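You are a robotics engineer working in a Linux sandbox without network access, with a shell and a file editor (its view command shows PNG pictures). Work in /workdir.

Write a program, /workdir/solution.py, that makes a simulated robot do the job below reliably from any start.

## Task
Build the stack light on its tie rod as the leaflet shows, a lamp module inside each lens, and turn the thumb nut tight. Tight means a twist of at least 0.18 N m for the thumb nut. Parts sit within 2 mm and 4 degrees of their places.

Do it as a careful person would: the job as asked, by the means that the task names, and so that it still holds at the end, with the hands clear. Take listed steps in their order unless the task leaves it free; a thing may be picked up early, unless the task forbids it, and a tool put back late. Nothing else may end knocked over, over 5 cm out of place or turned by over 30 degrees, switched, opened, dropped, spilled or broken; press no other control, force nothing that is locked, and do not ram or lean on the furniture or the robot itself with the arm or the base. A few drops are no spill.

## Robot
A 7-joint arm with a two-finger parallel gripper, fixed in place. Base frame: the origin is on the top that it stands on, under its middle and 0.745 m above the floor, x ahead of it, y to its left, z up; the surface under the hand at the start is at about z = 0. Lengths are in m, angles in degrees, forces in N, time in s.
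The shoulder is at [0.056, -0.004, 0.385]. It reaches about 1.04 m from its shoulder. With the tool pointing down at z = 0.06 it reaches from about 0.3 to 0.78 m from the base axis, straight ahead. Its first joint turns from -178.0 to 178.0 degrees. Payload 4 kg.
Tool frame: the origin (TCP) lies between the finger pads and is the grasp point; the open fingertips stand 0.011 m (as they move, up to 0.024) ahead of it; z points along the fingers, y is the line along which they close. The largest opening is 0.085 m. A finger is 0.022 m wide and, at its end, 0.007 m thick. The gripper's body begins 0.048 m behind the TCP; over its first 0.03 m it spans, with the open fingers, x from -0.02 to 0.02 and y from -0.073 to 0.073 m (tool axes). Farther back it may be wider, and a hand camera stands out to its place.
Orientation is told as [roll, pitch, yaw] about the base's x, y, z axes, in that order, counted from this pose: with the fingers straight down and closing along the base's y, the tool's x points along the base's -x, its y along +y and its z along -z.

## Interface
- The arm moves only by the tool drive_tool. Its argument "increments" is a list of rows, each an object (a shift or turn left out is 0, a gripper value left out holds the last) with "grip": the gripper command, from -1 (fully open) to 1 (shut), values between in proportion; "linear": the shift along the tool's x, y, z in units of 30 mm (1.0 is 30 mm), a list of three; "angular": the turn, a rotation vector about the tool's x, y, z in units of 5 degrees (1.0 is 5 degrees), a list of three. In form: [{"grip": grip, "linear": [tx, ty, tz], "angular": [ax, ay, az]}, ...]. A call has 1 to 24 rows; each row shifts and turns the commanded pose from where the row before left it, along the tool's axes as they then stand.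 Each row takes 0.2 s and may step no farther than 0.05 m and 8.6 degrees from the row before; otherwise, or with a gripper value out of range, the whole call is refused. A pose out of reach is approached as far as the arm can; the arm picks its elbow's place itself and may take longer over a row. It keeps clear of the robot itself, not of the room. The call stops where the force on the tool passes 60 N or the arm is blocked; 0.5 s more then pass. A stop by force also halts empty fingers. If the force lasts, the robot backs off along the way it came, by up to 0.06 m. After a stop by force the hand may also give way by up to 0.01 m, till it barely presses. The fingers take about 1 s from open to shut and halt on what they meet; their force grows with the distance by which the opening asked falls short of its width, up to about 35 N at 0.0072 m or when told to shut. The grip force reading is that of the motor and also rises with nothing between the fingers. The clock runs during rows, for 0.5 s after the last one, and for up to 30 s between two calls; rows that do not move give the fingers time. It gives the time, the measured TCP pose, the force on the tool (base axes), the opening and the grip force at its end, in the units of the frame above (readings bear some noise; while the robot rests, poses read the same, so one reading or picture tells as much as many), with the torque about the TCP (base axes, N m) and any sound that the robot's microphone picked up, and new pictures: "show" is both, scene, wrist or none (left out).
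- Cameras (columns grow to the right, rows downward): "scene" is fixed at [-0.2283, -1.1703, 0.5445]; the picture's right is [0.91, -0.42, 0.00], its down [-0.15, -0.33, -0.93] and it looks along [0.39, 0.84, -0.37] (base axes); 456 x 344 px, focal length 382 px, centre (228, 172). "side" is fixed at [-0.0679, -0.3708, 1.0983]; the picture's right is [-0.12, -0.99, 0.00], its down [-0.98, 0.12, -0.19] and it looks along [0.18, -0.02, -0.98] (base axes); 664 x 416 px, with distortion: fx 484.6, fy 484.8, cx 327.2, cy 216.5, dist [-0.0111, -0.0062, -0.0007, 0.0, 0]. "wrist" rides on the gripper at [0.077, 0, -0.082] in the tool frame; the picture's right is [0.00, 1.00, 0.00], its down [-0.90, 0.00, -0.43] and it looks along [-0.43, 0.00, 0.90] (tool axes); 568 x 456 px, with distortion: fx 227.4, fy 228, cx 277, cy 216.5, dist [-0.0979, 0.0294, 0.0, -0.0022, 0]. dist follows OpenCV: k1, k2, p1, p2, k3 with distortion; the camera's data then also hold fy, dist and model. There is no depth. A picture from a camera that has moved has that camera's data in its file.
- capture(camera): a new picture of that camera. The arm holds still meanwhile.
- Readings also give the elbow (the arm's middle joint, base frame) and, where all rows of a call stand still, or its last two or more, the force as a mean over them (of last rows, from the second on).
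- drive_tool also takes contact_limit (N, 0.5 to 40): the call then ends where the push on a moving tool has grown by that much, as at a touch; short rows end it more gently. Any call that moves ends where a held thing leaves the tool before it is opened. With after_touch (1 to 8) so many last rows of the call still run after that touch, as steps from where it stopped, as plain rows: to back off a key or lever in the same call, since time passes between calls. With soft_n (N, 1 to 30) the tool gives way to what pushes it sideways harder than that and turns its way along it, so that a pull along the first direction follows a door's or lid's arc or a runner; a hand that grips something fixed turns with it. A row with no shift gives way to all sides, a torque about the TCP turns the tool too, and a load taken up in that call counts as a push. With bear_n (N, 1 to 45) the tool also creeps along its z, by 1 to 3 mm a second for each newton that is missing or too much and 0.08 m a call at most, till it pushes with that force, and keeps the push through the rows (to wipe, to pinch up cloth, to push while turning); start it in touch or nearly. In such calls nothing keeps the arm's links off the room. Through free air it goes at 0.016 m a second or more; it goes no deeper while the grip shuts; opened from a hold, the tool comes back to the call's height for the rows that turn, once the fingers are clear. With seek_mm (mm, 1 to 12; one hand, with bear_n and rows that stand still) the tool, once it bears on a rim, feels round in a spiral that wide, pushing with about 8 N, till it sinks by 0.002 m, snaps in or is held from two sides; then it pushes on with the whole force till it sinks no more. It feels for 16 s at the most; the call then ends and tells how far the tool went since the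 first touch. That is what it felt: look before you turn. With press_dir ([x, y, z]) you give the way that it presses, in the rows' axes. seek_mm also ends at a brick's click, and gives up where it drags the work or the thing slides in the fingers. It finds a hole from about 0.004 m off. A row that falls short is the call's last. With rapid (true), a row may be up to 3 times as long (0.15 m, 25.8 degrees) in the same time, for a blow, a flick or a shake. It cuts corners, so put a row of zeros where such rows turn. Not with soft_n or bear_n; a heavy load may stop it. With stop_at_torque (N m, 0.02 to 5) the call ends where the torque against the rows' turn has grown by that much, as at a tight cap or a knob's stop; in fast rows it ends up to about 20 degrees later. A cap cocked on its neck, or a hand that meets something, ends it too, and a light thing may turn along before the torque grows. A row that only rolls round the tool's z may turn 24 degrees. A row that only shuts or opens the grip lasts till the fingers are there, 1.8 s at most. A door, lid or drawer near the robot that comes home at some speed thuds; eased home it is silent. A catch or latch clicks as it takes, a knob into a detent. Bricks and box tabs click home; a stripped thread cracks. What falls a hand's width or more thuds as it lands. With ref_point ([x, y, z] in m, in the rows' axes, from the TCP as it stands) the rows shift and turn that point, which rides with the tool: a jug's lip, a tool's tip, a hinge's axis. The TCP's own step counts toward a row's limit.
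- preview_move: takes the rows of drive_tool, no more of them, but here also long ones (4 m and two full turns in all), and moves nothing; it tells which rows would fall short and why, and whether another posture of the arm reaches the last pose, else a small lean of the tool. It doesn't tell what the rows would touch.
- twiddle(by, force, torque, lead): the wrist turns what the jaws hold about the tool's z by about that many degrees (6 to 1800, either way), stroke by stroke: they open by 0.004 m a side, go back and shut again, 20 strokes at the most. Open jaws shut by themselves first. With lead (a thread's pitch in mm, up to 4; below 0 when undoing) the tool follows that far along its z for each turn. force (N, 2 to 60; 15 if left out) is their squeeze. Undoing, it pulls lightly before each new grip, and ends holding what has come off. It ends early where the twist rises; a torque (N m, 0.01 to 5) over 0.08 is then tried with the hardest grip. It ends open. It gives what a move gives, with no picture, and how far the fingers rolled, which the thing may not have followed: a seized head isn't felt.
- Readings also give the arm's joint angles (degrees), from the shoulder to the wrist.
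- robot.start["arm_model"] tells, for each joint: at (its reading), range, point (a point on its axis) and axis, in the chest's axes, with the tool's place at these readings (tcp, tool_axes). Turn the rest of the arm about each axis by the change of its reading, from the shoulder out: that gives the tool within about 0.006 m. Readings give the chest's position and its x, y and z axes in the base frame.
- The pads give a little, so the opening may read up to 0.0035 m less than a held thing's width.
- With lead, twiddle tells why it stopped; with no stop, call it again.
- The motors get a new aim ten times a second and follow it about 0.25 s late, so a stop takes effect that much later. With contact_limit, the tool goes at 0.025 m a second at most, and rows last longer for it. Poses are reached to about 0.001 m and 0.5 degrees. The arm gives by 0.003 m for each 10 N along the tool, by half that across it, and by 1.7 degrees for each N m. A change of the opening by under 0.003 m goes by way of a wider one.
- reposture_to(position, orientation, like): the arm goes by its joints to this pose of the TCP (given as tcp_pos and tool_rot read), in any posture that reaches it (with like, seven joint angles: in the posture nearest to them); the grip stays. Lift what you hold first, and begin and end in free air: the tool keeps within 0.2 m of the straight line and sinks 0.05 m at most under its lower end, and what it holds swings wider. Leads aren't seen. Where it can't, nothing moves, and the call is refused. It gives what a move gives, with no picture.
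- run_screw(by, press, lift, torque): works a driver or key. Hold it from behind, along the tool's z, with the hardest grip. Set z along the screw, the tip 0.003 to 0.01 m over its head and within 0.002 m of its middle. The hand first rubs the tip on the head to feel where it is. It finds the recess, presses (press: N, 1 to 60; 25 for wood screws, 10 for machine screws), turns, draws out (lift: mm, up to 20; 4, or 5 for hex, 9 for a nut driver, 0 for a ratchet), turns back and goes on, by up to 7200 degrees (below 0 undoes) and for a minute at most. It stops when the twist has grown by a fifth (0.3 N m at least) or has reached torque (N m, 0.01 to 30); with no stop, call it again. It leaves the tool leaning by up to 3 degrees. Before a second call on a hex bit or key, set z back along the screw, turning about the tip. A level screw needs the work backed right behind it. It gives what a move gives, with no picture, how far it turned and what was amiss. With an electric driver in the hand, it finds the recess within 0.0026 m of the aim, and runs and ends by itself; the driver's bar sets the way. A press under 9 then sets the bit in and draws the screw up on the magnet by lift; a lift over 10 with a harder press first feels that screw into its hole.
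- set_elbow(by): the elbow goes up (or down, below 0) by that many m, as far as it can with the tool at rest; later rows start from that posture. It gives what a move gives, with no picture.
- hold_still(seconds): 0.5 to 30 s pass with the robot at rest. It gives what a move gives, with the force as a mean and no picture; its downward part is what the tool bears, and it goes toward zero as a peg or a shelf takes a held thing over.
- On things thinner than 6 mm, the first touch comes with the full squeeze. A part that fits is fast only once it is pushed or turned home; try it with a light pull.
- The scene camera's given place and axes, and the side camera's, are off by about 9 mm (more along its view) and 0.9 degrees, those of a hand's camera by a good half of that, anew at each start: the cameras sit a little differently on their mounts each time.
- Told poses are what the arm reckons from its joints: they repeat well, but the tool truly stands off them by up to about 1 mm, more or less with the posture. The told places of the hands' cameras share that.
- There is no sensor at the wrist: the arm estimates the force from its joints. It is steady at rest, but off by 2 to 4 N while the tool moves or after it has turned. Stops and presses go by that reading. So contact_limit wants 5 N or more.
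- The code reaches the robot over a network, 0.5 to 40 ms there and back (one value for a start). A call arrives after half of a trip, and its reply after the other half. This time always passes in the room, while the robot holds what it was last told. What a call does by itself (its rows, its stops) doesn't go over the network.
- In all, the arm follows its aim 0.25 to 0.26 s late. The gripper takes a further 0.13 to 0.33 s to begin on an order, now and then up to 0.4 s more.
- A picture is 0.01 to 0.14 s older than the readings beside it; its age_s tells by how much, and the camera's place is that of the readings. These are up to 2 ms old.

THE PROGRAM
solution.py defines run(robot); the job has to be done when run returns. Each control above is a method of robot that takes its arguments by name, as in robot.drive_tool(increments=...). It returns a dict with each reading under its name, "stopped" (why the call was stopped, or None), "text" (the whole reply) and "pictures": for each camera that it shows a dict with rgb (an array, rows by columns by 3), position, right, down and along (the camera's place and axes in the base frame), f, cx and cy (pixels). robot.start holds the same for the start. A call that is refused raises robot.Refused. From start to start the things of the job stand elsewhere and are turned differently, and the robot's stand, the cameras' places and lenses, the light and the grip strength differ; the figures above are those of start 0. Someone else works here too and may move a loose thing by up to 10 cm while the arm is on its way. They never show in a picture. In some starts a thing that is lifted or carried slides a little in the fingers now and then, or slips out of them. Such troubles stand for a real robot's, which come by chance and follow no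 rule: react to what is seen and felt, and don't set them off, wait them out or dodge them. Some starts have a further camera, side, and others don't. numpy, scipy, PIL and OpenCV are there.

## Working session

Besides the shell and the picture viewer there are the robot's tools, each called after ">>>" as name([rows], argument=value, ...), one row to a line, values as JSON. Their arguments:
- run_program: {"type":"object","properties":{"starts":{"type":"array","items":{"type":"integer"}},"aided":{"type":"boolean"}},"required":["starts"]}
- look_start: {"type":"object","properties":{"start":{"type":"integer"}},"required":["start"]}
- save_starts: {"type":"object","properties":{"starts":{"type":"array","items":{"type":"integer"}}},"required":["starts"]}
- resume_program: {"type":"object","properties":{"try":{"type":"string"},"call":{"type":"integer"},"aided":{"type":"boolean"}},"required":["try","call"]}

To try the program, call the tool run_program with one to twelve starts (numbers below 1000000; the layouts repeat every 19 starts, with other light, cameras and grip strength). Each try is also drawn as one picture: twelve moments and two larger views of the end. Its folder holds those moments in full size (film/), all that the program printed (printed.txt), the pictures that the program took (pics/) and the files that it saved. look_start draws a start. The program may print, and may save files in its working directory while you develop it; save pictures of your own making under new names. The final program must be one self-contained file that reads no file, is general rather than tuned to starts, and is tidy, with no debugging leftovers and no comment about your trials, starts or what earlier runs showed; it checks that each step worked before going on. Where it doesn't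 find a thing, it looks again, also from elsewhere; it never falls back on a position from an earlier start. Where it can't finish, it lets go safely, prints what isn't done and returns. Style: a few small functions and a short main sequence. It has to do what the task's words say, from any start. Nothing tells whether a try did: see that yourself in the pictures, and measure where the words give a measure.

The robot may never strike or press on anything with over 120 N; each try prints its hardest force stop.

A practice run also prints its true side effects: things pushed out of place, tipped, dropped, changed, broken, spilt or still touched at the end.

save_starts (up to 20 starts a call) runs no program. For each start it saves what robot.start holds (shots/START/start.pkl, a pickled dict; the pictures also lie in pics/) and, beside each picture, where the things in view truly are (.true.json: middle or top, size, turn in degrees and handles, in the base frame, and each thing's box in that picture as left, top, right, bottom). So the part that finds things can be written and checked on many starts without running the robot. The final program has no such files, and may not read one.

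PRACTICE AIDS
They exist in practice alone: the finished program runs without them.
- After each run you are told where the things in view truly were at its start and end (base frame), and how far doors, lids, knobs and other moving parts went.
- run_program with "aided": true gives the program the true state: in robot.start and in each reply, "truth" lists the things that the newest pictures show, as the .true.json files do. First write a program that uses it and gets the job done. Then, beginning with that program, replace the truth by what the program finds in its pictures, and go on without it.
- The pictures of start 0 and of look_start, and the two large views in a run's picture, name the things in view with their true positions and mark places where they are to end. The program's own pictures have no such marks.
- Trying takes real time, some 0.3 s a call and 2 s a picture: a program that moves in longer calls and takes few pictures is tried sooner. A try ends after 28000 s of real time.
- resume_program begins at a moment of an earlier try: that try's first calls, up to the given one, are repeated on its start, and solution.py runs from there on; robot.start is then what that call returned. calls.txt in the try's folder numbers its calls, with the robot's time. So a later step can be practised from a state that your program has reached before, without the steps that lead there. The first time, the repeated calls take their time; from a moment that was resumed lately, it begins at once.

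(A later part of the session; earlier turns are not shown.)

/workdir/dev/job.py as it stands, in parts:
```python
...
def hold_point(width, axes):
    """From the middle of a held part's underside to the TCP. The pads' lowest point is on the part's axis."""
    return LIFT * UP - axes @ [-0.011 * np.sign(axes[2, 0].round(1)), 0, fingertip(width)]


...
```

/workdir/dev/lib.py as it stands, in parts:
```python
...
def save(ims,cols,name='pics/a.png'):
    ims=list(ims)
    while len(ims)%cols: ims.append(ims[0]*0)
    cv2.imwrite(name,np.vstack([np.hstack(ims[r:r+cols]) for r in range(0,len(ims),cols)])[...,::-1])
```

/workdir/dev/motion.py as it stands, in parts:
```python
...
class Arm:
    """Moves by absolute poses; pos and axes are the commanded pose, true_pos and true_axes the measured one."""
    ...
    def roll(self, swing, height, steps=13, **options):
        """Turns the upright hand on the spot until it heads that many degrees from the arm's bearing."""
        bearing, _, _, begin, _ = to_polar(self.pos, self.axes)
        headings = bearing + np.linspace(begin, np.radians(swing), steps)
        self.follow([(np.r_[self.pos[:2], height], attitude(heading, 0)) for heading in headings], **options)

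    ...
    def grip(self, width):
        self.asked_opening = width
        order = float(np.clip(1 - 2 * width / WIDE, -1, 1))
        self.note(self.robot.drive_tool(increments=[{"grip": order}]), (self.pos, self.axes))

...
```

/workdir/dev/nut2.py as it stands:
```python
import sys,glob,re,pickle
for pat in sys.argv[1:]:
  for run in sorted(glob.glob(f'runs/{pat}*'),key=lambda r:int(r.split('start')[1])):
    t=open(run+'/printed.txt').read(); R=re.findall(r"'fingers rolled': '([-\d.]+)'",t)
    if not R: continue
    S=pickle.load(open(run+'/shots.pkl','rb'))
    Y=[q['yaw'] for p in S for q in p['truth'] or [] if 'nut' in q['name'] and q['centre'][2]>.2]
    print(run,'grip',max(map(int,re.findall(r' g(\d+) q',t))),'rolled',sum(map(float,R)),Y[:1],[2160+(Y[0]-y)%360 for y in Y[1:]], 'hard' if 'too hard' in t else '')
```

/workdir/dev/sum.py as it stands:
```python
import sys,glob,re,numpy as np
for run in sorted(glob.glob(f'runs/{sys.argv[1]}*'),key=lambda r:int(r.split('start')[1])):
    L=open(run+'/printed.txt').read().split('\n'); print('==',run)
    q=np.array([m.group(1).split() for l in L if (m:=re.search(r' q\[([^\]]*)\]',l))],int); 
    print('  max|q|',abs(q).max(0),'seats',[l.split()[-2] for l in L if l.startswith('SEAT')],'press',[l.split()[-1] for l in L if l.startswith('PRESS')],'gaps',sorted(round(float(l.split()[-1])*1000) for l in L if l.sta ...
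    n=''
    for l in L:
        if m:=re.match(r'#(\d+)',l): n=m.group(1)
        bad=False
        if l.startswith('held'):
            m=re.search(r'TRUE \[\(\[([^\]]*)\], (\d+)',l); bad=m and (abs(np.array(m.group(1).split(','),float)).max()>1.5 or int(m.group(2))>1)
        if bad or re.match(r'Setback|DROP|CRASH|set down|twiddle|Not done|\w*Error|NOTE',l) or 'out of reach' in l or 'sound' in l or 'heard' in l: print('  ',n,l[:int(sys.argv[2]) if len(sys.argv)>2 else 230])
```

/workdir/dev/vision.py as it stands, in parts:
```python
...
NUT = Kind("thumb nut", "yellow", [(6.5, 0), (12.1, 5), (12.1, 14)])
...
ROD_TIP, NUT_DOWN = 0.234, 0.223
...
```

>>> run_program(starts=[56,34,6,2,4,5,47,54], aided=true)

```text
start 56: the program ran to its end; ended at 922 s after 452 calls; force stops 0; side effects: none; picture: runs/040_start56/film.png
truly, at the start (base frame, m): lamp module middle [0.305, -0.199, 0.011], turned -43.0 degrees; white lens middle [0.14, -0.682, 0.016], turned 31.0 degrees; tier spacer middle [0.259, -0.312, 0.009], turned -112.0 degrees; lamp module middle [0.104, -0.286, 0.011], turned 161.0 degrees; green lens middle [0.032, -0.477, 0.016], turned 4.0 degrees; tier spacer middle [0.36, -0.465, 0.009], turned -84.0 degrees; lamp module middle [0.408, -0.37, 0.011], turned -150.0 degrees; yellow lens middle [0.147, -0.361, 0.016], turned 11.0 degrees; tier spacer middle [0.325, -0.581, 0.009], turned 50.0 degrees; lamp module middle [0.065, -0.404, 0.011], turned 0.0 degrees; red lens middle [0.415, -0.592, 0.016], turned -152.0 degrees; top cover middle [0.113, -0.46, 0.009], turned -80.0 degrees; thumb nut middle [0.173, -0.505, 0.007], turned 76.0 degrees; stack light leaflet middle [0.573, -0.421, 0.133], turned -92.0 degrees
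truly, at the end (base frame, m): lamp module middle [0.246, -0.434, 0.116], turned -62.0 degrees; white lens middle [0.246, -0.435, 0.076], turned 63.0 degrees; tier spacer middle [0.246, -0.434, 0.096], turned -110.0 degrees; lamp module middle [0.246, -0.435, 0.155], turned -162.0 degrees; green lens middle [0.246, -0.434, 0.116], turned 35.0 degrees; tier spacer middle [0.246, -0.435, 0.136], turned -96.0 degrees; lamp module middle [0.246, -0.435, 0.076], turned 170.0 degrees; yellow lens middle [0.247, -0.435, 0.155], turned 33.0 degrees; tier spacer middle [0.247, -0.435, 0.175], turned 35.0 degrees; lamp module middle [0.247, -0.435, 0.195], turned 27.0 degrees; red lens middle [0.247, -0.435, 0.195], turned 110.0 degrees; top cover middle [0.247, -0.435, 0.215], turned -70.0 degrees; thumb nut middle [0.246, -0.435, 0.23], turned -13.0 degrees; stack light leaflet middle [0.573, -0.421, 0.133], turned -92.0 degrees

start 34: the program ran to its end; ended at 955 s after 475 calls; force stops 0; side effects: none; picture: runs/040_start34/film.png
truly, at the start (base frame, m): lamp module middle [0.678, 0.092, 0.011], turned -136.0 degrees; white lens middle [0.462, 0.1, 0.016], turned -40.0 degrees; tier spacer middle [0.443, 0.299, 0.009], turned -13.0 degrees; lamp module middle [0.559, 0.305, 0.011], turned -86.0 degrees; green lens middle [0.725, -0.001, 0.016], turned 79.0 degrees; tier spacer middle [0.805, 0.262, 0.009], turned 154.0 degrees; lamp module middle [0.294, 0.286, 0.011], turned -5.0 degrees; yellow lens middle [0.588, 0.171, 0.016], turned 74.0 degrees; tier spacer middle [0.536, 0.371, 0.009], turned 158.0 degrees; lamp module middle [0.68, 0.146, 0.011], turned 65.0 degrees; red lens middle [0.557, 0.064, 0.016], turned 159.0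 degrees; top cover middle [0.37, 0.074, 0.009], turned 105.0 degrees; thumb nut middle [0.638, 0.275, 0.007], turned 10.0 degrees
truly, at the end (base frame, m): lamp module middle [0.485, 0.196, 0.116], turned -91.0 degrees; white lens middle [0.485, 0.196, 0.076], turned -31.0 degrees; tier spacer middle [0.485, 0.196, 0.096], turned -35.0 degrees; lamp module middle [0.485, 0.196, 0.155], turned -106.0 degrees; green lens middle [0.486, 0.196, 0.116], turned 125.0 degrees; tier spacer middle [0.485, 0.196, 0.136], turned 145.0 degrees; lamp module middle [0.486, 0.196, 0.076], turned 15.0 degrees; yellow lens middle [0.485, 0.196, 0.155], turned -72.0 degrees; tier spacer middle [0.485, 0.196, 0.175], turned 102.0 degrees; lamp module middle [0.485, 0.196, 0.195], turned 18.0 degrees; red lens middle [0.485, 0.196, 0.195], turned 150.0 degrees; top cover middle [0.485, 0.196, 0.215], turned 126.0 degrees; thumb nut middle [0.485, 0.196, 0.23], turned -120.0 degrees; stack light leaflet middle [0.49, 0.523, 0.133], turned 2.0 degrees

start 6: the program ran to its end; ended at 999 s after 502 calls; force stops 0; side effects: none; picture: runs/040_start6/film.png
truly, at the start (base frame, m): lamp module middle [0.398, -0.112, 0.011], turned 149.0 degrees; white lens middle [0.327, -0.281, 0.016], turned -108.0 degrees; tier spacer middle [0.391, 0.116, 0.009], turned 170.0 degrees; lamp module middle [0.408, -0.019, 0.011], turned -130.0 degrees; green lens middle [0.779, -0.271, 0.016], turned 96.0 degrees; tier spacer middle [0.361, -0.2, 0.009], turned -52.0 degrees; lamp module middle [0.336, -0.028, 0.011], turned -124.0 degrees; yellow lens middle [0.568, -0.337, 0.016], turned 85.0 degrees; tier spacer middle [0.63, -0.259, 0.009], turned -37.0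 degrees; lamp module middle [0.558, 0.061, 0.011], turned -117.0 degrees; red lens middle [0.601, -0.025, 0.016], turned -147.0 degrees; top cover middle [0.305, -0.118, 0.009], turned -129.0 degrees; thumb nut middle [0.479, -0.264, 0.007], turned 119.0 degrees; stack light leaflet middle [0.713, 0.092, 0.133], turned -45.0 degrees
truly, at the end (base frame, m): lamp module middle [0.482, -0.134, 0.076], turned 160.0 degrees; white lens middle [0.482, -0.134, 0.076], turned -70.0 degrees; tier spacer middle [0.482, -0.134, 0.136], turned 153.0 degrees; lamp module middle [0.482, -0.134, 0.116], turned -128.0 degrees; green lens middle [0.482, -0.134, 0.116], turned 40.0 degrees; tier spacer middle [0.482, -0.134, 0.096], turned -25.0 degrees; lamp module middle [0.482, -0.134, 0.155], turned -110.0 degrees; yellow lens middle [0.482, -0.134, 0.155], turned 59.0 degrees; tier spacer middle [0.481, -0.134, 0.175], turned -92.0 degrees; lamp module middle [0.482, -0.133, 0.195], turned 158.0 degrees; red lens middle [0.481, -0.134, 0.195], turned 171.0 degrees; top cover middle [0.481, -0.134, 0.215], turned -98.0 degrees; thumb nut middle [0.482, -0.134, 0.23], turned 9.0 degrees; stack light leaflet middle [0.713, 0.092, 0.133], turned -45.0 degrees

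start 2: the program ran to its end; ended at 1000 s after 487 calls; force stops 0; side effects: none; picture: runs/040_start2/film.png
truly, at the start (base frame, m): lamp module middle [0.13, -0.597, 0.011], turned -32.0 degrees; white lens middle [0.188, -0.823, 0.016], turned 70.0 degrees; tier spacer middle [0.424, -0.379, 0.009], turned -111.0 degrees; lamp module middle [0.284, -0.654, 0.011], turned -34.0 degrees; green lens middle [0.271, -0.553, 0.016], turned -141.0 degrees; tier spacer middle [0.352, -0.611, 0.009], turned 87.0 degrees; lamp module middle [0.218, -0.336, 0.011], turned -170.0 degrees; yellow lens middle [0.097, -0.496, 0.016], turned -153.0 degrees; tier spacer middle [0.194, -0.636, 0.009], turned 98.0 degrees; lamp module middle [0.265, -0.362, 0.011], turned 9.0 degrees; red lens middle [0.372, -0.46, 0.016], turned 45.0 degrees; top cover middle [0.12, -0.394, 0.009], turned -100.0 degrees; thumb nut middle [0.355, -0.378, 0.007], turned 135.0 degrees
truly, at the end (base frame, m): lamp module middle [0.246, -0.485, 0.195], turned -51.0 degrees; white lens middle [0.246, -0.485, 0.076], turned 80.0 degrees; tier spacer middle [0.246, -0.486, 0.096], turned 178.0 degrees; lamp module middle [0.246, -0.485, 0.155], turned -109.0 degrees; green lens middle [0.246, -0.486, 0.116], turned 74.0 degrees; tier spacer middle [0.246, -0.486, 0.136], turned 72.0 degrees; lamp module middle [0.247, -0.485, 0.076], turned -165.0 degrees; yellow lens middle [0.247, -0.485, 0.155], turned -140.0 degrees; tier spacer middle [0.246, -0.486, 0.175], turned 53.0 degrees; lamp module middle [0.246, -0.485, 0.116], turned 4.0 degrees; red lens middle [0.246, -0.486, 0.195], turned 29.0 degrees; top cover middle [0.246, -0.485, 0.215], turned -88.0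 degrees; thumb nut middle [0.246, -0.485, 0.23], turned -13.0 degrees; stack light leaflet middle [0.574, -0.48, 0.133], turned -89.0 degrees

start 4: the program ran to its end; ended at 980 s after 498 calls; force stops 0; side effects: none; picture: runs/040_start4/film.png
truly, at the start (base frame, m): lamp module middle [0.311, 0.608, 0.011], turned -104.0 degrees; white lens middle [0.282, 0.214, 0.016], turned 19.0 degrees; tier spacer middle [0.268, 0.508, 0.009], turned -125.0 degrees; lamp module middle [0.326, 0.352, 0.011], turned -75.0 degrees; green lens middle [0.357, 0.033, 0.016], turned -84.0 degrees; tier spacer middle [0.177, 0.106, 0.009], turned 117.0 degrees; lamp module middle [0.33, 0.677, 0.011], turned 12.0 degrees; yellow lens middle [0.079, 0.518, 0.016], turned -159.0 degrees; tier spacer middle [0.36, 0.27, 0.009], turned 93.0 degrees; lamp module middle [0.395, 0.501, 0.011], turned 149.0 degrees; red lens middle [0.172, 0.452, 0.016], turned 175.0 degrees; top cover middle [0.195, 0.263, 0.009], turned 24.0 degrees; thumb nut middle [0.379, 0.394, 0.007], turned 143.0 degrees
truly, at the end (base frame, m): lamp module middle [0.246, 0.365, 0.116], turned -104.0 degrees; white lens middle [0.246, 0.365, 0.076], turned 30.0 degrees; tier spacer middle [0.246, 0.365, 0.096], turned -129.0 degrees; lamp module middle [0.246, 0.365, 0.195], turned 170.0 degrees; green lens middle [0.246, 0.365, 0.116], turned -7.0 degrees; tier spacer middle [0.246, 0.365, 0.175], turned -58.0 degrees; lamp module middle [0.246, 0.365, 0.155], turned -3.0 degrees; yellow lens middle [0.246, 0.364, 0.155], turned 3.0 degrees; tier spacer middle [0.246, 0.364, 0.136], turned 158.0 degrees; lamp module middle [0.246, 0.365, 0.076], turned 169.0 degrees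; red lens middle [0.246, 0.365, 0.195], turned -161.0 degrees; top cover middle [0.246, 0.365, 0.214], turned 42.0 degrees; thumb nut middle [0.246, 0.365, 0.23], turned -29.0 degrees; stack light leaflet middle [0.576, 0.37, 0.133], turned -90.0 degrees

start 5: the program ran to its end; ended at 950 s after 489 calls; force stops 0; side effects: none; picture: runs/040_start5/film.png
truly, at the start (base frame, m): lamp module middle [0.349, -0.553, 0.011], turned -102.0 degrees; white lens middle [0.195, -0.596, 0.016], turned 49.0 degrees; tier spacer middle [0.39, -0.397, 0.009], turned -69.0 degrees; lamp module middle [0.279, -0.561, 0.011], turned -74.0 degrees; green lens middle [0.408, -0.62, 0.016], turned -95.0 degrees; tier spacer middle [0.183, -0.424, 0.009], turned 95.0 degrees; lamp module middle [0.206, -0.241, 0.011], turned -126.0 degrees; yellow lens middle [0.08, -0.644, 0.016], turned 134.0 degrees; tier spacer middle [0.293, -0.653, 0.009], turned -179.0 degrees; lamp module middle [0.221, -0.346, 0.011], turned 154.0 degrees; red lens middle [0.199, -0.807, 0.016], turned 7.0 degrees; top cover middle [0.31, -0.369, 0.009], turned -117.0 degrees; thumb nut middle [0.064, -0.448, 0.007], turned 174.0 degrees
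truly, at the end (base frame, m): lamp module middle [0.247, -0.485, 0.076], turned -112.0 degrees; white lens middle [0.246, -0.485, 0.076], turned -15.0 degrees; tier spacer middle [0.246, -0.485, 0.096], turned -84.0 degrees; lamp module middle [0.246, -0.486, 0.195], turned 140.0 degrees; green lens middle [0.246, -0.485, 0.116], turned -128.0 degrees; tier spacer middle [0.247, -0.485, 0.175], turned 16.0 degrees; lamp module middle [0.247, -0.485, 0.155], turned -111.0 degrees; yellow lens middle [0.247, -0.485, 0.155], turned -170.0 degrees; tier spacer middle [0.247, -0.485, 0.136], turned 106.0 degrees; lamp module middle [0.246, -0.485, 0.116], turned 160.0 degrees; red lens middle [0.247, -0.485, 0.195], turned 16.0 degrees; top cover middle [0.247, -0.485, 0.214], turned -139.0 degrees; thumb nut middle [0.246, -0.485, 0.23], turned 20.0 degrees; stack light leaflet middle [0.577, -0.547, 0.133], turned -92.0 degrees

start 47: the program ran to its end; ended at 978 s after 496 calls; force stops 0; side effects: none; picture: runs/040_start47/film.png
truly, at the start (base frame, m): lamp module middle [0.694, -0.224, 0.011], turned -161.0 degrees; white lens middle [0.339, -0.274, 0.016], turned 147.0 degrees; tier spacer middle [0.711, -0.288, 0.009], turned -70.0 degrees; lamp module middle [0.501, -0.076, 0.011], turned -118.0 degrees; green lens middle [0.505, -0.349, 0.016], turned 84.0 degrees; tier spacer middle [0.448, -0.142, 0.009], turned -88.0 degrees; lamp module middle [0.569, -0.141, 0.011], turned -96.0 degrees; yellow lens middle [0.604, -0.372, 0.016], turned 131.0 degrees; tier spacer middle [0.447, -0.007, 0.009], turned 158.0 degrees; lamp module middle [0.426, -0.292, 0.011], turned -155.0 degrees; red lens middle [0.434, -0.225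, 0.016], turned -33.0 degrees; top cover middle [0.465, -0.418, 0.009], turned 94.0 degrees; thumb nut middle [0.323, -0.359, 0.007], turned 11.0 degrees
truly, at the end (base frame, m): lamp module middle [0.565, -0.246, 0.155], turned -159.0 degrees; white lens middle [0.565, -0.246, 0.076], turned -173.0 degrees; tier spacer middle [0.565, -0.246, 0.096], turned -64.0 degrees; lamp module middle [0.565, -0.247, 0.076], turned -143.0 degrees; green lens middle [0.565, -0.246, 0.116], turned 56.0 degrees; tier spacer middle [0.565, -0.246, 0.136], turned -91.0 degrees; lamp module middle [0.565, -0.246, 0.116], turned -106.0 degrees; yellow lens middle [0.565, -0.246, 0.155], turned 75.0 degrees; tier spacer middle [0.565, -0.246, 0.175], turned 35.0 degrees; lamp module middle [0.565, -0.246, 0.195], turned 114.0 degrees; red lens middle [0.565, -0.246, 0.195], turned -37.0 degrees; top cover middle [0.566, -0.246, 0.215], turned 105.0 degrees; thumb nut middle [0.565, -0.246, 0.23], turned -81.0 degrees; stack light leaflet middle [0.595, -0.568, 0.133], turned 179.0 degrees

start 54: the program ran to its end; ended at 1066 s after 560 calls; force stops 0; side effects: none; picture: runs/040_start54/film.png
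truly, at the start (base frame, m): lamp module middle [0.011, -0.464, 0.011], turned 147.0 degrees; white lens middle [0.305, -0.55, 0.016], turned -156.0 degrees; tier spacer middle [0.199, -0.503, 0.009], turned 43.0 degrees; lamp module middle [0.069, -0.341, 0.011], turned 132.0 degrees; green lens middle [0.22, -0.674, 0.016], turned 111.0 degrees; tier spacer middle [0.066, -0.235, 0.009], turned 140.0 degrees; lamp module middle [0.304, -0.137, 0.011], turned -34.0 degrees; yellow lens middle [0.141, -0.633, 0.016], turned 128.0 degrees; tier spacer middle [0.297, -0.372, 0.009], turned -51.0 degrees; lamp module middle [0.222, -0.288, 0.011], turned 77.0 degrees; red lens middle [-0.052, -0.475, 0.016], turned 171.0 degrees; top cover middle [0.28, -0.27, 0.009], turned -173.0 degrees; thumb nut middle [0.087, -0.442, 0.007], turned 87.0 degrees; stack light leaflet middle [0.473, -0.403, 0.133], turned -92.0 degrees
truly, at the end (base frame, m): lamp module middle [0.146, -0.386, 0.076], turned -133.0 degrees; white lens middle [0.146, -0.385, 0.076], turned 93.0 degrees; tier spacer middle [0.146, -0.386, 0.136], turned -77.0 degrees; lamp module middle [0.146, -0.385, 0.195], turned -50.0 degrees; green lens middle [0.146, -0.385, 0.116], turned 37.0 degrees; tier spacer middle [0.146, -0.386, 0.096], turned 175.0 degrees; lamp module middle [0.146, -0.386, 0.155], turned -29.0 degrees; yellow lens middle [0.146, -0.385, 0.155], turned 63.0 degrees; tier spacer middle [0.146, -0.386, 0.175], turned 130.0 degrees; lamp module middle [0.146, -0.386, 0.116], turned 88.0 degrees; red lens middle [0.146, -0.386, 0.195], turned -127.0 degrees; top cover middle [0.146, -0.385, 0.215], turned 162.0 degrees; thumb nut middle [0.146, -0.385, 0.23], turned 11.0 degrees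; stack light leaflet middle [0.473, -0.403, 0.133], turned -92.0 degrees
```

```bash
cd /workdir && cp solution.py old/solution_040.py; python3 dev/sum.py 040 150 | grep -v "held \|max|q"; python3 dev/nut2.py 040; grep -h "Not " runs/040*/printed.txt; for s in 56 34; do grep "tighten t" runs/040_start$s/printed.txt | tail -4 | cut -c1-200 | sed 's/attempt.assemble.//'; done
```

```text
== runs/040_start2
   473 twiddle 14 the twist at the wrist rose to the torque asked for 0.2491
== runs/040_start4
   482 twiddle 12 the twist at the wrist rose to the torque asked for 0.2491
== runs/040_start5
   475 twiddle 11 the twist at the wrist rose to the torque asked for 0.2495
== runs/040_start6
   488 twiddle 12 the twist at the wrist rose to the torque asked for 0.2496
== runs/040_start34
   461 twiddle 11 the twist at the wrist rose to the torque asked for 0.2495
== runs/040_start47
   482 twiddle 11 the twist at the wrist rose to the torque asked for 0.2492
== runs/040_start54
   546 twiddle 12 the twist at the wrist rose to the torque asked for 0.2495
== runs/040_start56
   438 twiddle 12 the twist at the wrist rose to the torque asked for 0.2488
runs/040_start2 grip 23 rolled 2565.0 [116.0] [] 
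runs/040_start4 grip 44 rolled 2161.0 [126.0] [] 
runs/040_start5 grip 44 rolled 2123.0 [-165.0] [] 
runs/040_start6 grip 21 rolled 2177.0 [131.0] [] 
runs/040_start34 grip 23 rolled 2132.0 [10.0] [] 
runs/040_start47 grip 28 rolled 2132.0 [41.0] [] 
runs/040_start54 grip 25 rolled 2178.0 [140.0] [] 
runs/040_start56 grip 22 rolled 2216.0 [114.0] [] 
#429 tighten t845.6 p[244.5 -434.7 249.2] F[-4.9 -0.4 -1.5] o38.8 g0 q[-50 33 26 95 -17 56 -75]  {'fingers rolled': '180.0', 'strokes': '2'} T[-0.3, -0.48, 0.09]
#432 tighten t859.4 p[247.0 -434.3 248.7] F[-2.8 -0.5 -0.5] o38.8 g0 q[-50 33 26 96 -17 55 -75]  {'fingers rolled': '180.0', 'strokes': '2'} T[-0.35, -0.18, 0.1]
#435 tighten t875.2 p[245.8 -434.5 249.0] F[-3.6 -0.8 -0.6] o38.8 g0 q[-46 34 32 96 -21 57 -71]  {'fingers rolled': '180.0', 'strokes': '2'} T[-0.35, -0.35, 0.03]
#438 tighten t895.0 p[245.4 -434.4 248.8] F[-3.8 -0.2 1.1] o38.8 g0 q[-86 35 -30 94 21 56 16] STOP {'fingers rolled': '56.0', 'strokes': '2'} T[-0.14, -0.67, 0.1]
#452 tighten t877.5 p[485.0 195.7 249.0] F[-1.8 1.0 0.4] o38.4 g0 q[33 31 13 96 -8 54 -82]  {'fingers rolled': '180.0', 'strokes': '2'} T[0.0, -0.14, -0.14]
#455 tighten t891.4 p[485.0 195.8 248.6] F[-1.4 0.1 -0.1] o38.4 g0 q[33 31 12 96 -8 54 -83]  {'fingers rolled': '180.0', 'strokes': '2'} T[0.09, -0.41, -0.17]
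#458 tighten t905.2 p[484.8 195.6 249.0] F[-1.4 0.5 0.8] o38.4 g0 q[31 31 10 96 -6 54 -84]  {'fingers rolled': '180.0', 'strokes': '2'} T[0.08, -0.44, -0.16]
#461 tighten t928.2 p[485.2 196.0 249.5] F[-0.5 -0.2 -1.3] o38.4 g0 q[15 32 -15 96 10 54 -18] STOP {'fingers rolled': '152.0', 'strokes': '3'} T[0.12, -0.22, -0.01]
```

```bash
cd /workdir && cat > dev/res_nut3.py <<'E'


def run(robot):
    arm = Arm(robot); out = []
    def yaw():
        r = robot.capture(camera='wrist'); return [t['yaw'] for t in r.get('truth') or [] if 'nut' in t['name']][0]
    arm.grip(0.038); z = NUT_DOWN + hold_point(2 * NUT.radius, arm.axes)[2]
    for p in range(5):
        arm.roll(-70, z); arm.grip(0); arm.roll(90, z, steps=20); arm.grip(0.034)
        for k in range(16):
            arm.grip(0); arm.roll(80 - 10 * k, z, steps=4); t1 = arm.reply['torque'][2]
            arm.grip(0.034); t2 = arm.reply['torque'][2]
            out.append((p, 2060 + (226 - yaw()) % 360, t1, t2))
    np.save('gauge.npy', np.array(out))
    A = np.array(out)
    for a in range(2120, 2340, 20):
        m = (A[:, 1] >= a) & (A[:, 1] < a + 20); d = A[m, 2] - A[m, 3]
        if m.any(): print(a, m.sum(), A[m, 1].mean().round(), d.mean().round(3), d.std().round(3))
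E
cat dev/motion.py dev/vision.py dev/job.py dev/res_nut3.py > solution.py; sed -n 482p runs/040_start4/calls.txt
```

```text
482 952.5 s twiddle
```

>>> resume_program(try="040_start4", call=482, aided=true)

```text
start 4: the program ran to its end; ended at 1326 s after 341 calls; force stops 0; side effects: none; picture: runs/041_start4/film.png
truly, at the start (base frame, m): lamp module middle [0.311, 0.608, 0.011], turned -104.0 degrees; white lens middle [0.282, 0.214, 0.016], turned 19.0 degrees; tier spacer middle [0.268, 0.508, 0.009], turned -125.0 degrees; lamp module middle [0.326, 0.352, 0.011], turned -75.0 degrees; green lens middle [0.357, 0.033, 0.016], turned -84.0 degrees; tier spacer middle [0.177, 0.106, 0.009], turned 117.0 degrees; lamp module middle [0.33, 0.677, 0.011], turned 12.0 degrees; yellow lens middle [0.079, 0.518, 0.016], turned -159.0 degrees; tier spacer middle [0.36, 0.27, 0.009], turned 93.0 degrees; lamp module middle [0.395, 0.501, 0.011], turned 149.0 degrees; red lens middle [0.172, 0.452, 0.016], turned 175.0 degrees; top cover middle [0.195, 0.263, 0.009], turned 24.0 degrees; thumb nut middle [0.379, 0.394, 0.007], turned 143.0 degrees
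truly, at the end (base frame, m): lamp module middle [0.246, 0.366, 0.116], turned -102.0 degrees; white lens middle [0.246, 0.365, 0.076], turned 31.0 degrees; tier spacer middle [0.246, 0.365, 0.096], turned -128.0 degrees; lamp module middle [0.245, 0.365, 0.195], turned 150.0 degrees; green lens middle [0.246, 0.365, 0.116], turned -7.0 degrees; tier spacer middle [0.245, 0.365, 0.175], turned -78.0 degrees; lamp module middle [0.246, 0.365, 0.155], turned -9.0 degrees; yellow lens middle [0.246, 0.365, 0.155], turned -7.0 degrees; tier spacer middle [0.246, 0.365, 0.136], turned 152.0 degrees; lamp module middle [0.246, 0.365, 0.076], turned 169.0 degrees; red lens middle [0.245, 0.365, 0.195], turned 171.0 degrees; top cover middle [0.245, 0.365, 0.215], turned 10.0 degrees; thumb nut middle [0.246, 0.365, 0.23], turned -20.0 degrees; stack light leaflet middle [0.576, 0.37, 0.133], turned -90.0 degrees
2140 5 2158.0 0.122 0.042
2160 10 2173.0 0.072 0.041
2180 10 2193.0 0.089 0.049
2200 10 2213.0 0.067 0.061
2220 10 2232.0 0.098 0.062
2240 10 2252.0 0.126 0.047
2260 10 2272.0 0.172 0.069
2280 10 2291.0 0.228 0.062
2300 5 2306.0 0.226 0.034
```

```bash
cd /workdir
cat > dev/res_nut4.py <<'E'


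def run(robot):
    arm = Arm(robot)
    def yaw():
        r = robot.capture(camera='wrist'); return 2060 + (226 - [t['yaw'] for t in r.get('truth') or [] if 'nut' in t['name']][0]) % 360
    arm.grip(0.038); z = NUT_DOWN + hold_point(2 * NUT.radius, arm.axes)[2]
    def series(tag, shut, sign):
        d = []
        for k in range(14):
            arm.grip(shut); t0 = arm.reply['torque'][2]; arm.roll(sign * (60 - 10 * k), z, steps=4); t1 = arm.reply['torque'][2]
            arm.grip(0.04); d.append((t0 - arm.reply['torque'][2], t1 - arm.reply['torque'][2]))
        print(tag, sign, np.mean(d, 0).round(3), np.std(d, 0).round(3), yaw())
    arm.roll(70, z)
    for _ in range(2): series('free', 0.032, 1); series('free', 0.032, -1)
    for _ in range(2): arm.roll(-70, z); arm.grip(0); arm.roll(70, z, steps=20); arm.grip(0.04)
    for _ in range(2): series('loose', 0, 1); series('loose', 0, -1)
    arm.grip(0); arm.roll(-80, z); arm.grip(0.04); arm.roll(90, z); print(yaw())
    arm.grip(0); arm.roll(-70, z, steps=24, stop_at_torque=0.2); print({k: v for k, v in arm.reply.items() if k not in ('pictures', 'truth', 'text')}); print(yaw())
E
cat dev/motion.py dev/vision.py dev/job.py dev/res_nut4.py > solution.py
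```

```text
(no output)
```

>>> resume_program(try="040_start4", call=482, aided=true)

```text
start 4: the program ran to its end; ended at 1413 s after 362 calls; force stops 0; side effects: tower nut is still touched; picture: runs/042_start4/film.png
truly, at the start (base frame, m): lamp module middle [0.311, 0.608, 0.011], turned -104.0 degrees; white lens middle [0.282, 0.214, 0.016], turned 19.0 degrees; tier spacer middle [0.268, 0.508, 0.009], turned -125.0 degrees; lamp module middle [0.326, 0.352, 0.011], turned -75.0 degrees; green lens middle [0.357, 0.033, 0.016], turned -84.0 degrees; tier spacer middle [0.177, 0.106, 0.009], turned 117.0 degrees; lamp module middle [0.33, 0.677, 0.011], turned 12.0 degrees; yellow lens middle [0.079, 0.518, 0.016], turned -159.0 degrees; tier spacer middle [0.36, 0.27, 0.009], turned 93.0 degrees; lamp module middle [0.395, 0.501, 0.011], turned 149.0 degrees; red lens middle [0.172, 0.452, 0.016], turned 175.0 degrees; top cover middle [0.195, 0.263, 0.009], turned 24.0 degrees; thumb nut middle [0.379, 0.394, 0.007], turned 143.0 degrees
truly, at the end (base frame, m): white lens middle [0.246, 0.365, 0.076], turned 31.0 degrees; tier spacer middle [0.246, 0.365, 0.096], turned -128.0 degrees; green lens middle [0.246, 0.365, 0.116], turned -7.0 degrees; tier spacer middle [0.246, 0.364, 0.175], turned -53.0 degrees; yellow lens middle [0.246, 0.365, 0.156], turned 10.0 degrees; tier spacer middle [0.246, 0.365, 0.136], turned 161.0 degrees; red lens middle [0.246, 0.364, 0.195], turned -154.0 degrees; top cover middle [0.246, 0.364, 0.215], turned 52.0 degrees; thumb nut middle [0.246, 0.365, 0.23], turned 101.0 degrees; stack light leaflet middle [0.576, 0.37, 0.133], turned -90.0 degrees
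free 1 [-0.018 -0.005] [0.118 0.043] 2300.0
free -1 [ 0.019 -0.011] [0.121 0.044] 2300.0
free 1 [-0.013 -0.006] [0.109 0.053] 2300.0
free -1 [ 0.009 -0.004] [0.082 0.038] 2300.0
loose 1 [0.001 0.026] [0.111 0.07 ] 2167.0
loose -1 [-0.016 -0.036] [0.077 0.043] 2387.0
loose 1 [-0.03   0.015] [0.098 0.064] 2167.0
loose -1 [ 0.01  -0.046] [0.072 0.044] 2387.0
2175.0
{'stopped': 'stopped in row 3: the torque grew by the amount asked; the commanded pose is now the measured one', 't': 1412.8, 'tcp_pos': [0.2458, 0.365, 0.2494], 'tool_rot': [0.0, 0.0, -36.3], 'contact_force': [0.9, 0.7, 1.0], 'torque': [-0.1, 0.09, 0.03], 'opening': 0.0252, 'gripper_force': 43.5, 'joint angles': [26.3, 36.5, -55.5, 105.8, 35.7, 57.1, 46.7], 'elbow': [0.2841, 0.1019, 0.7259], "joints allow a turn about the tool's z of": [320.0, -160.0], 'chest position': [-0.0001, -0.0, 0.3848], 'chest axes': [[1.0, 0.0, 0.0], [0.0, 1.0, 0.0], [0.0, 0.0, 1.0]], 'stopped in row 3': 'the torque grew by the amount asked; the commanded pose is now the measured one'}
2185.0
```

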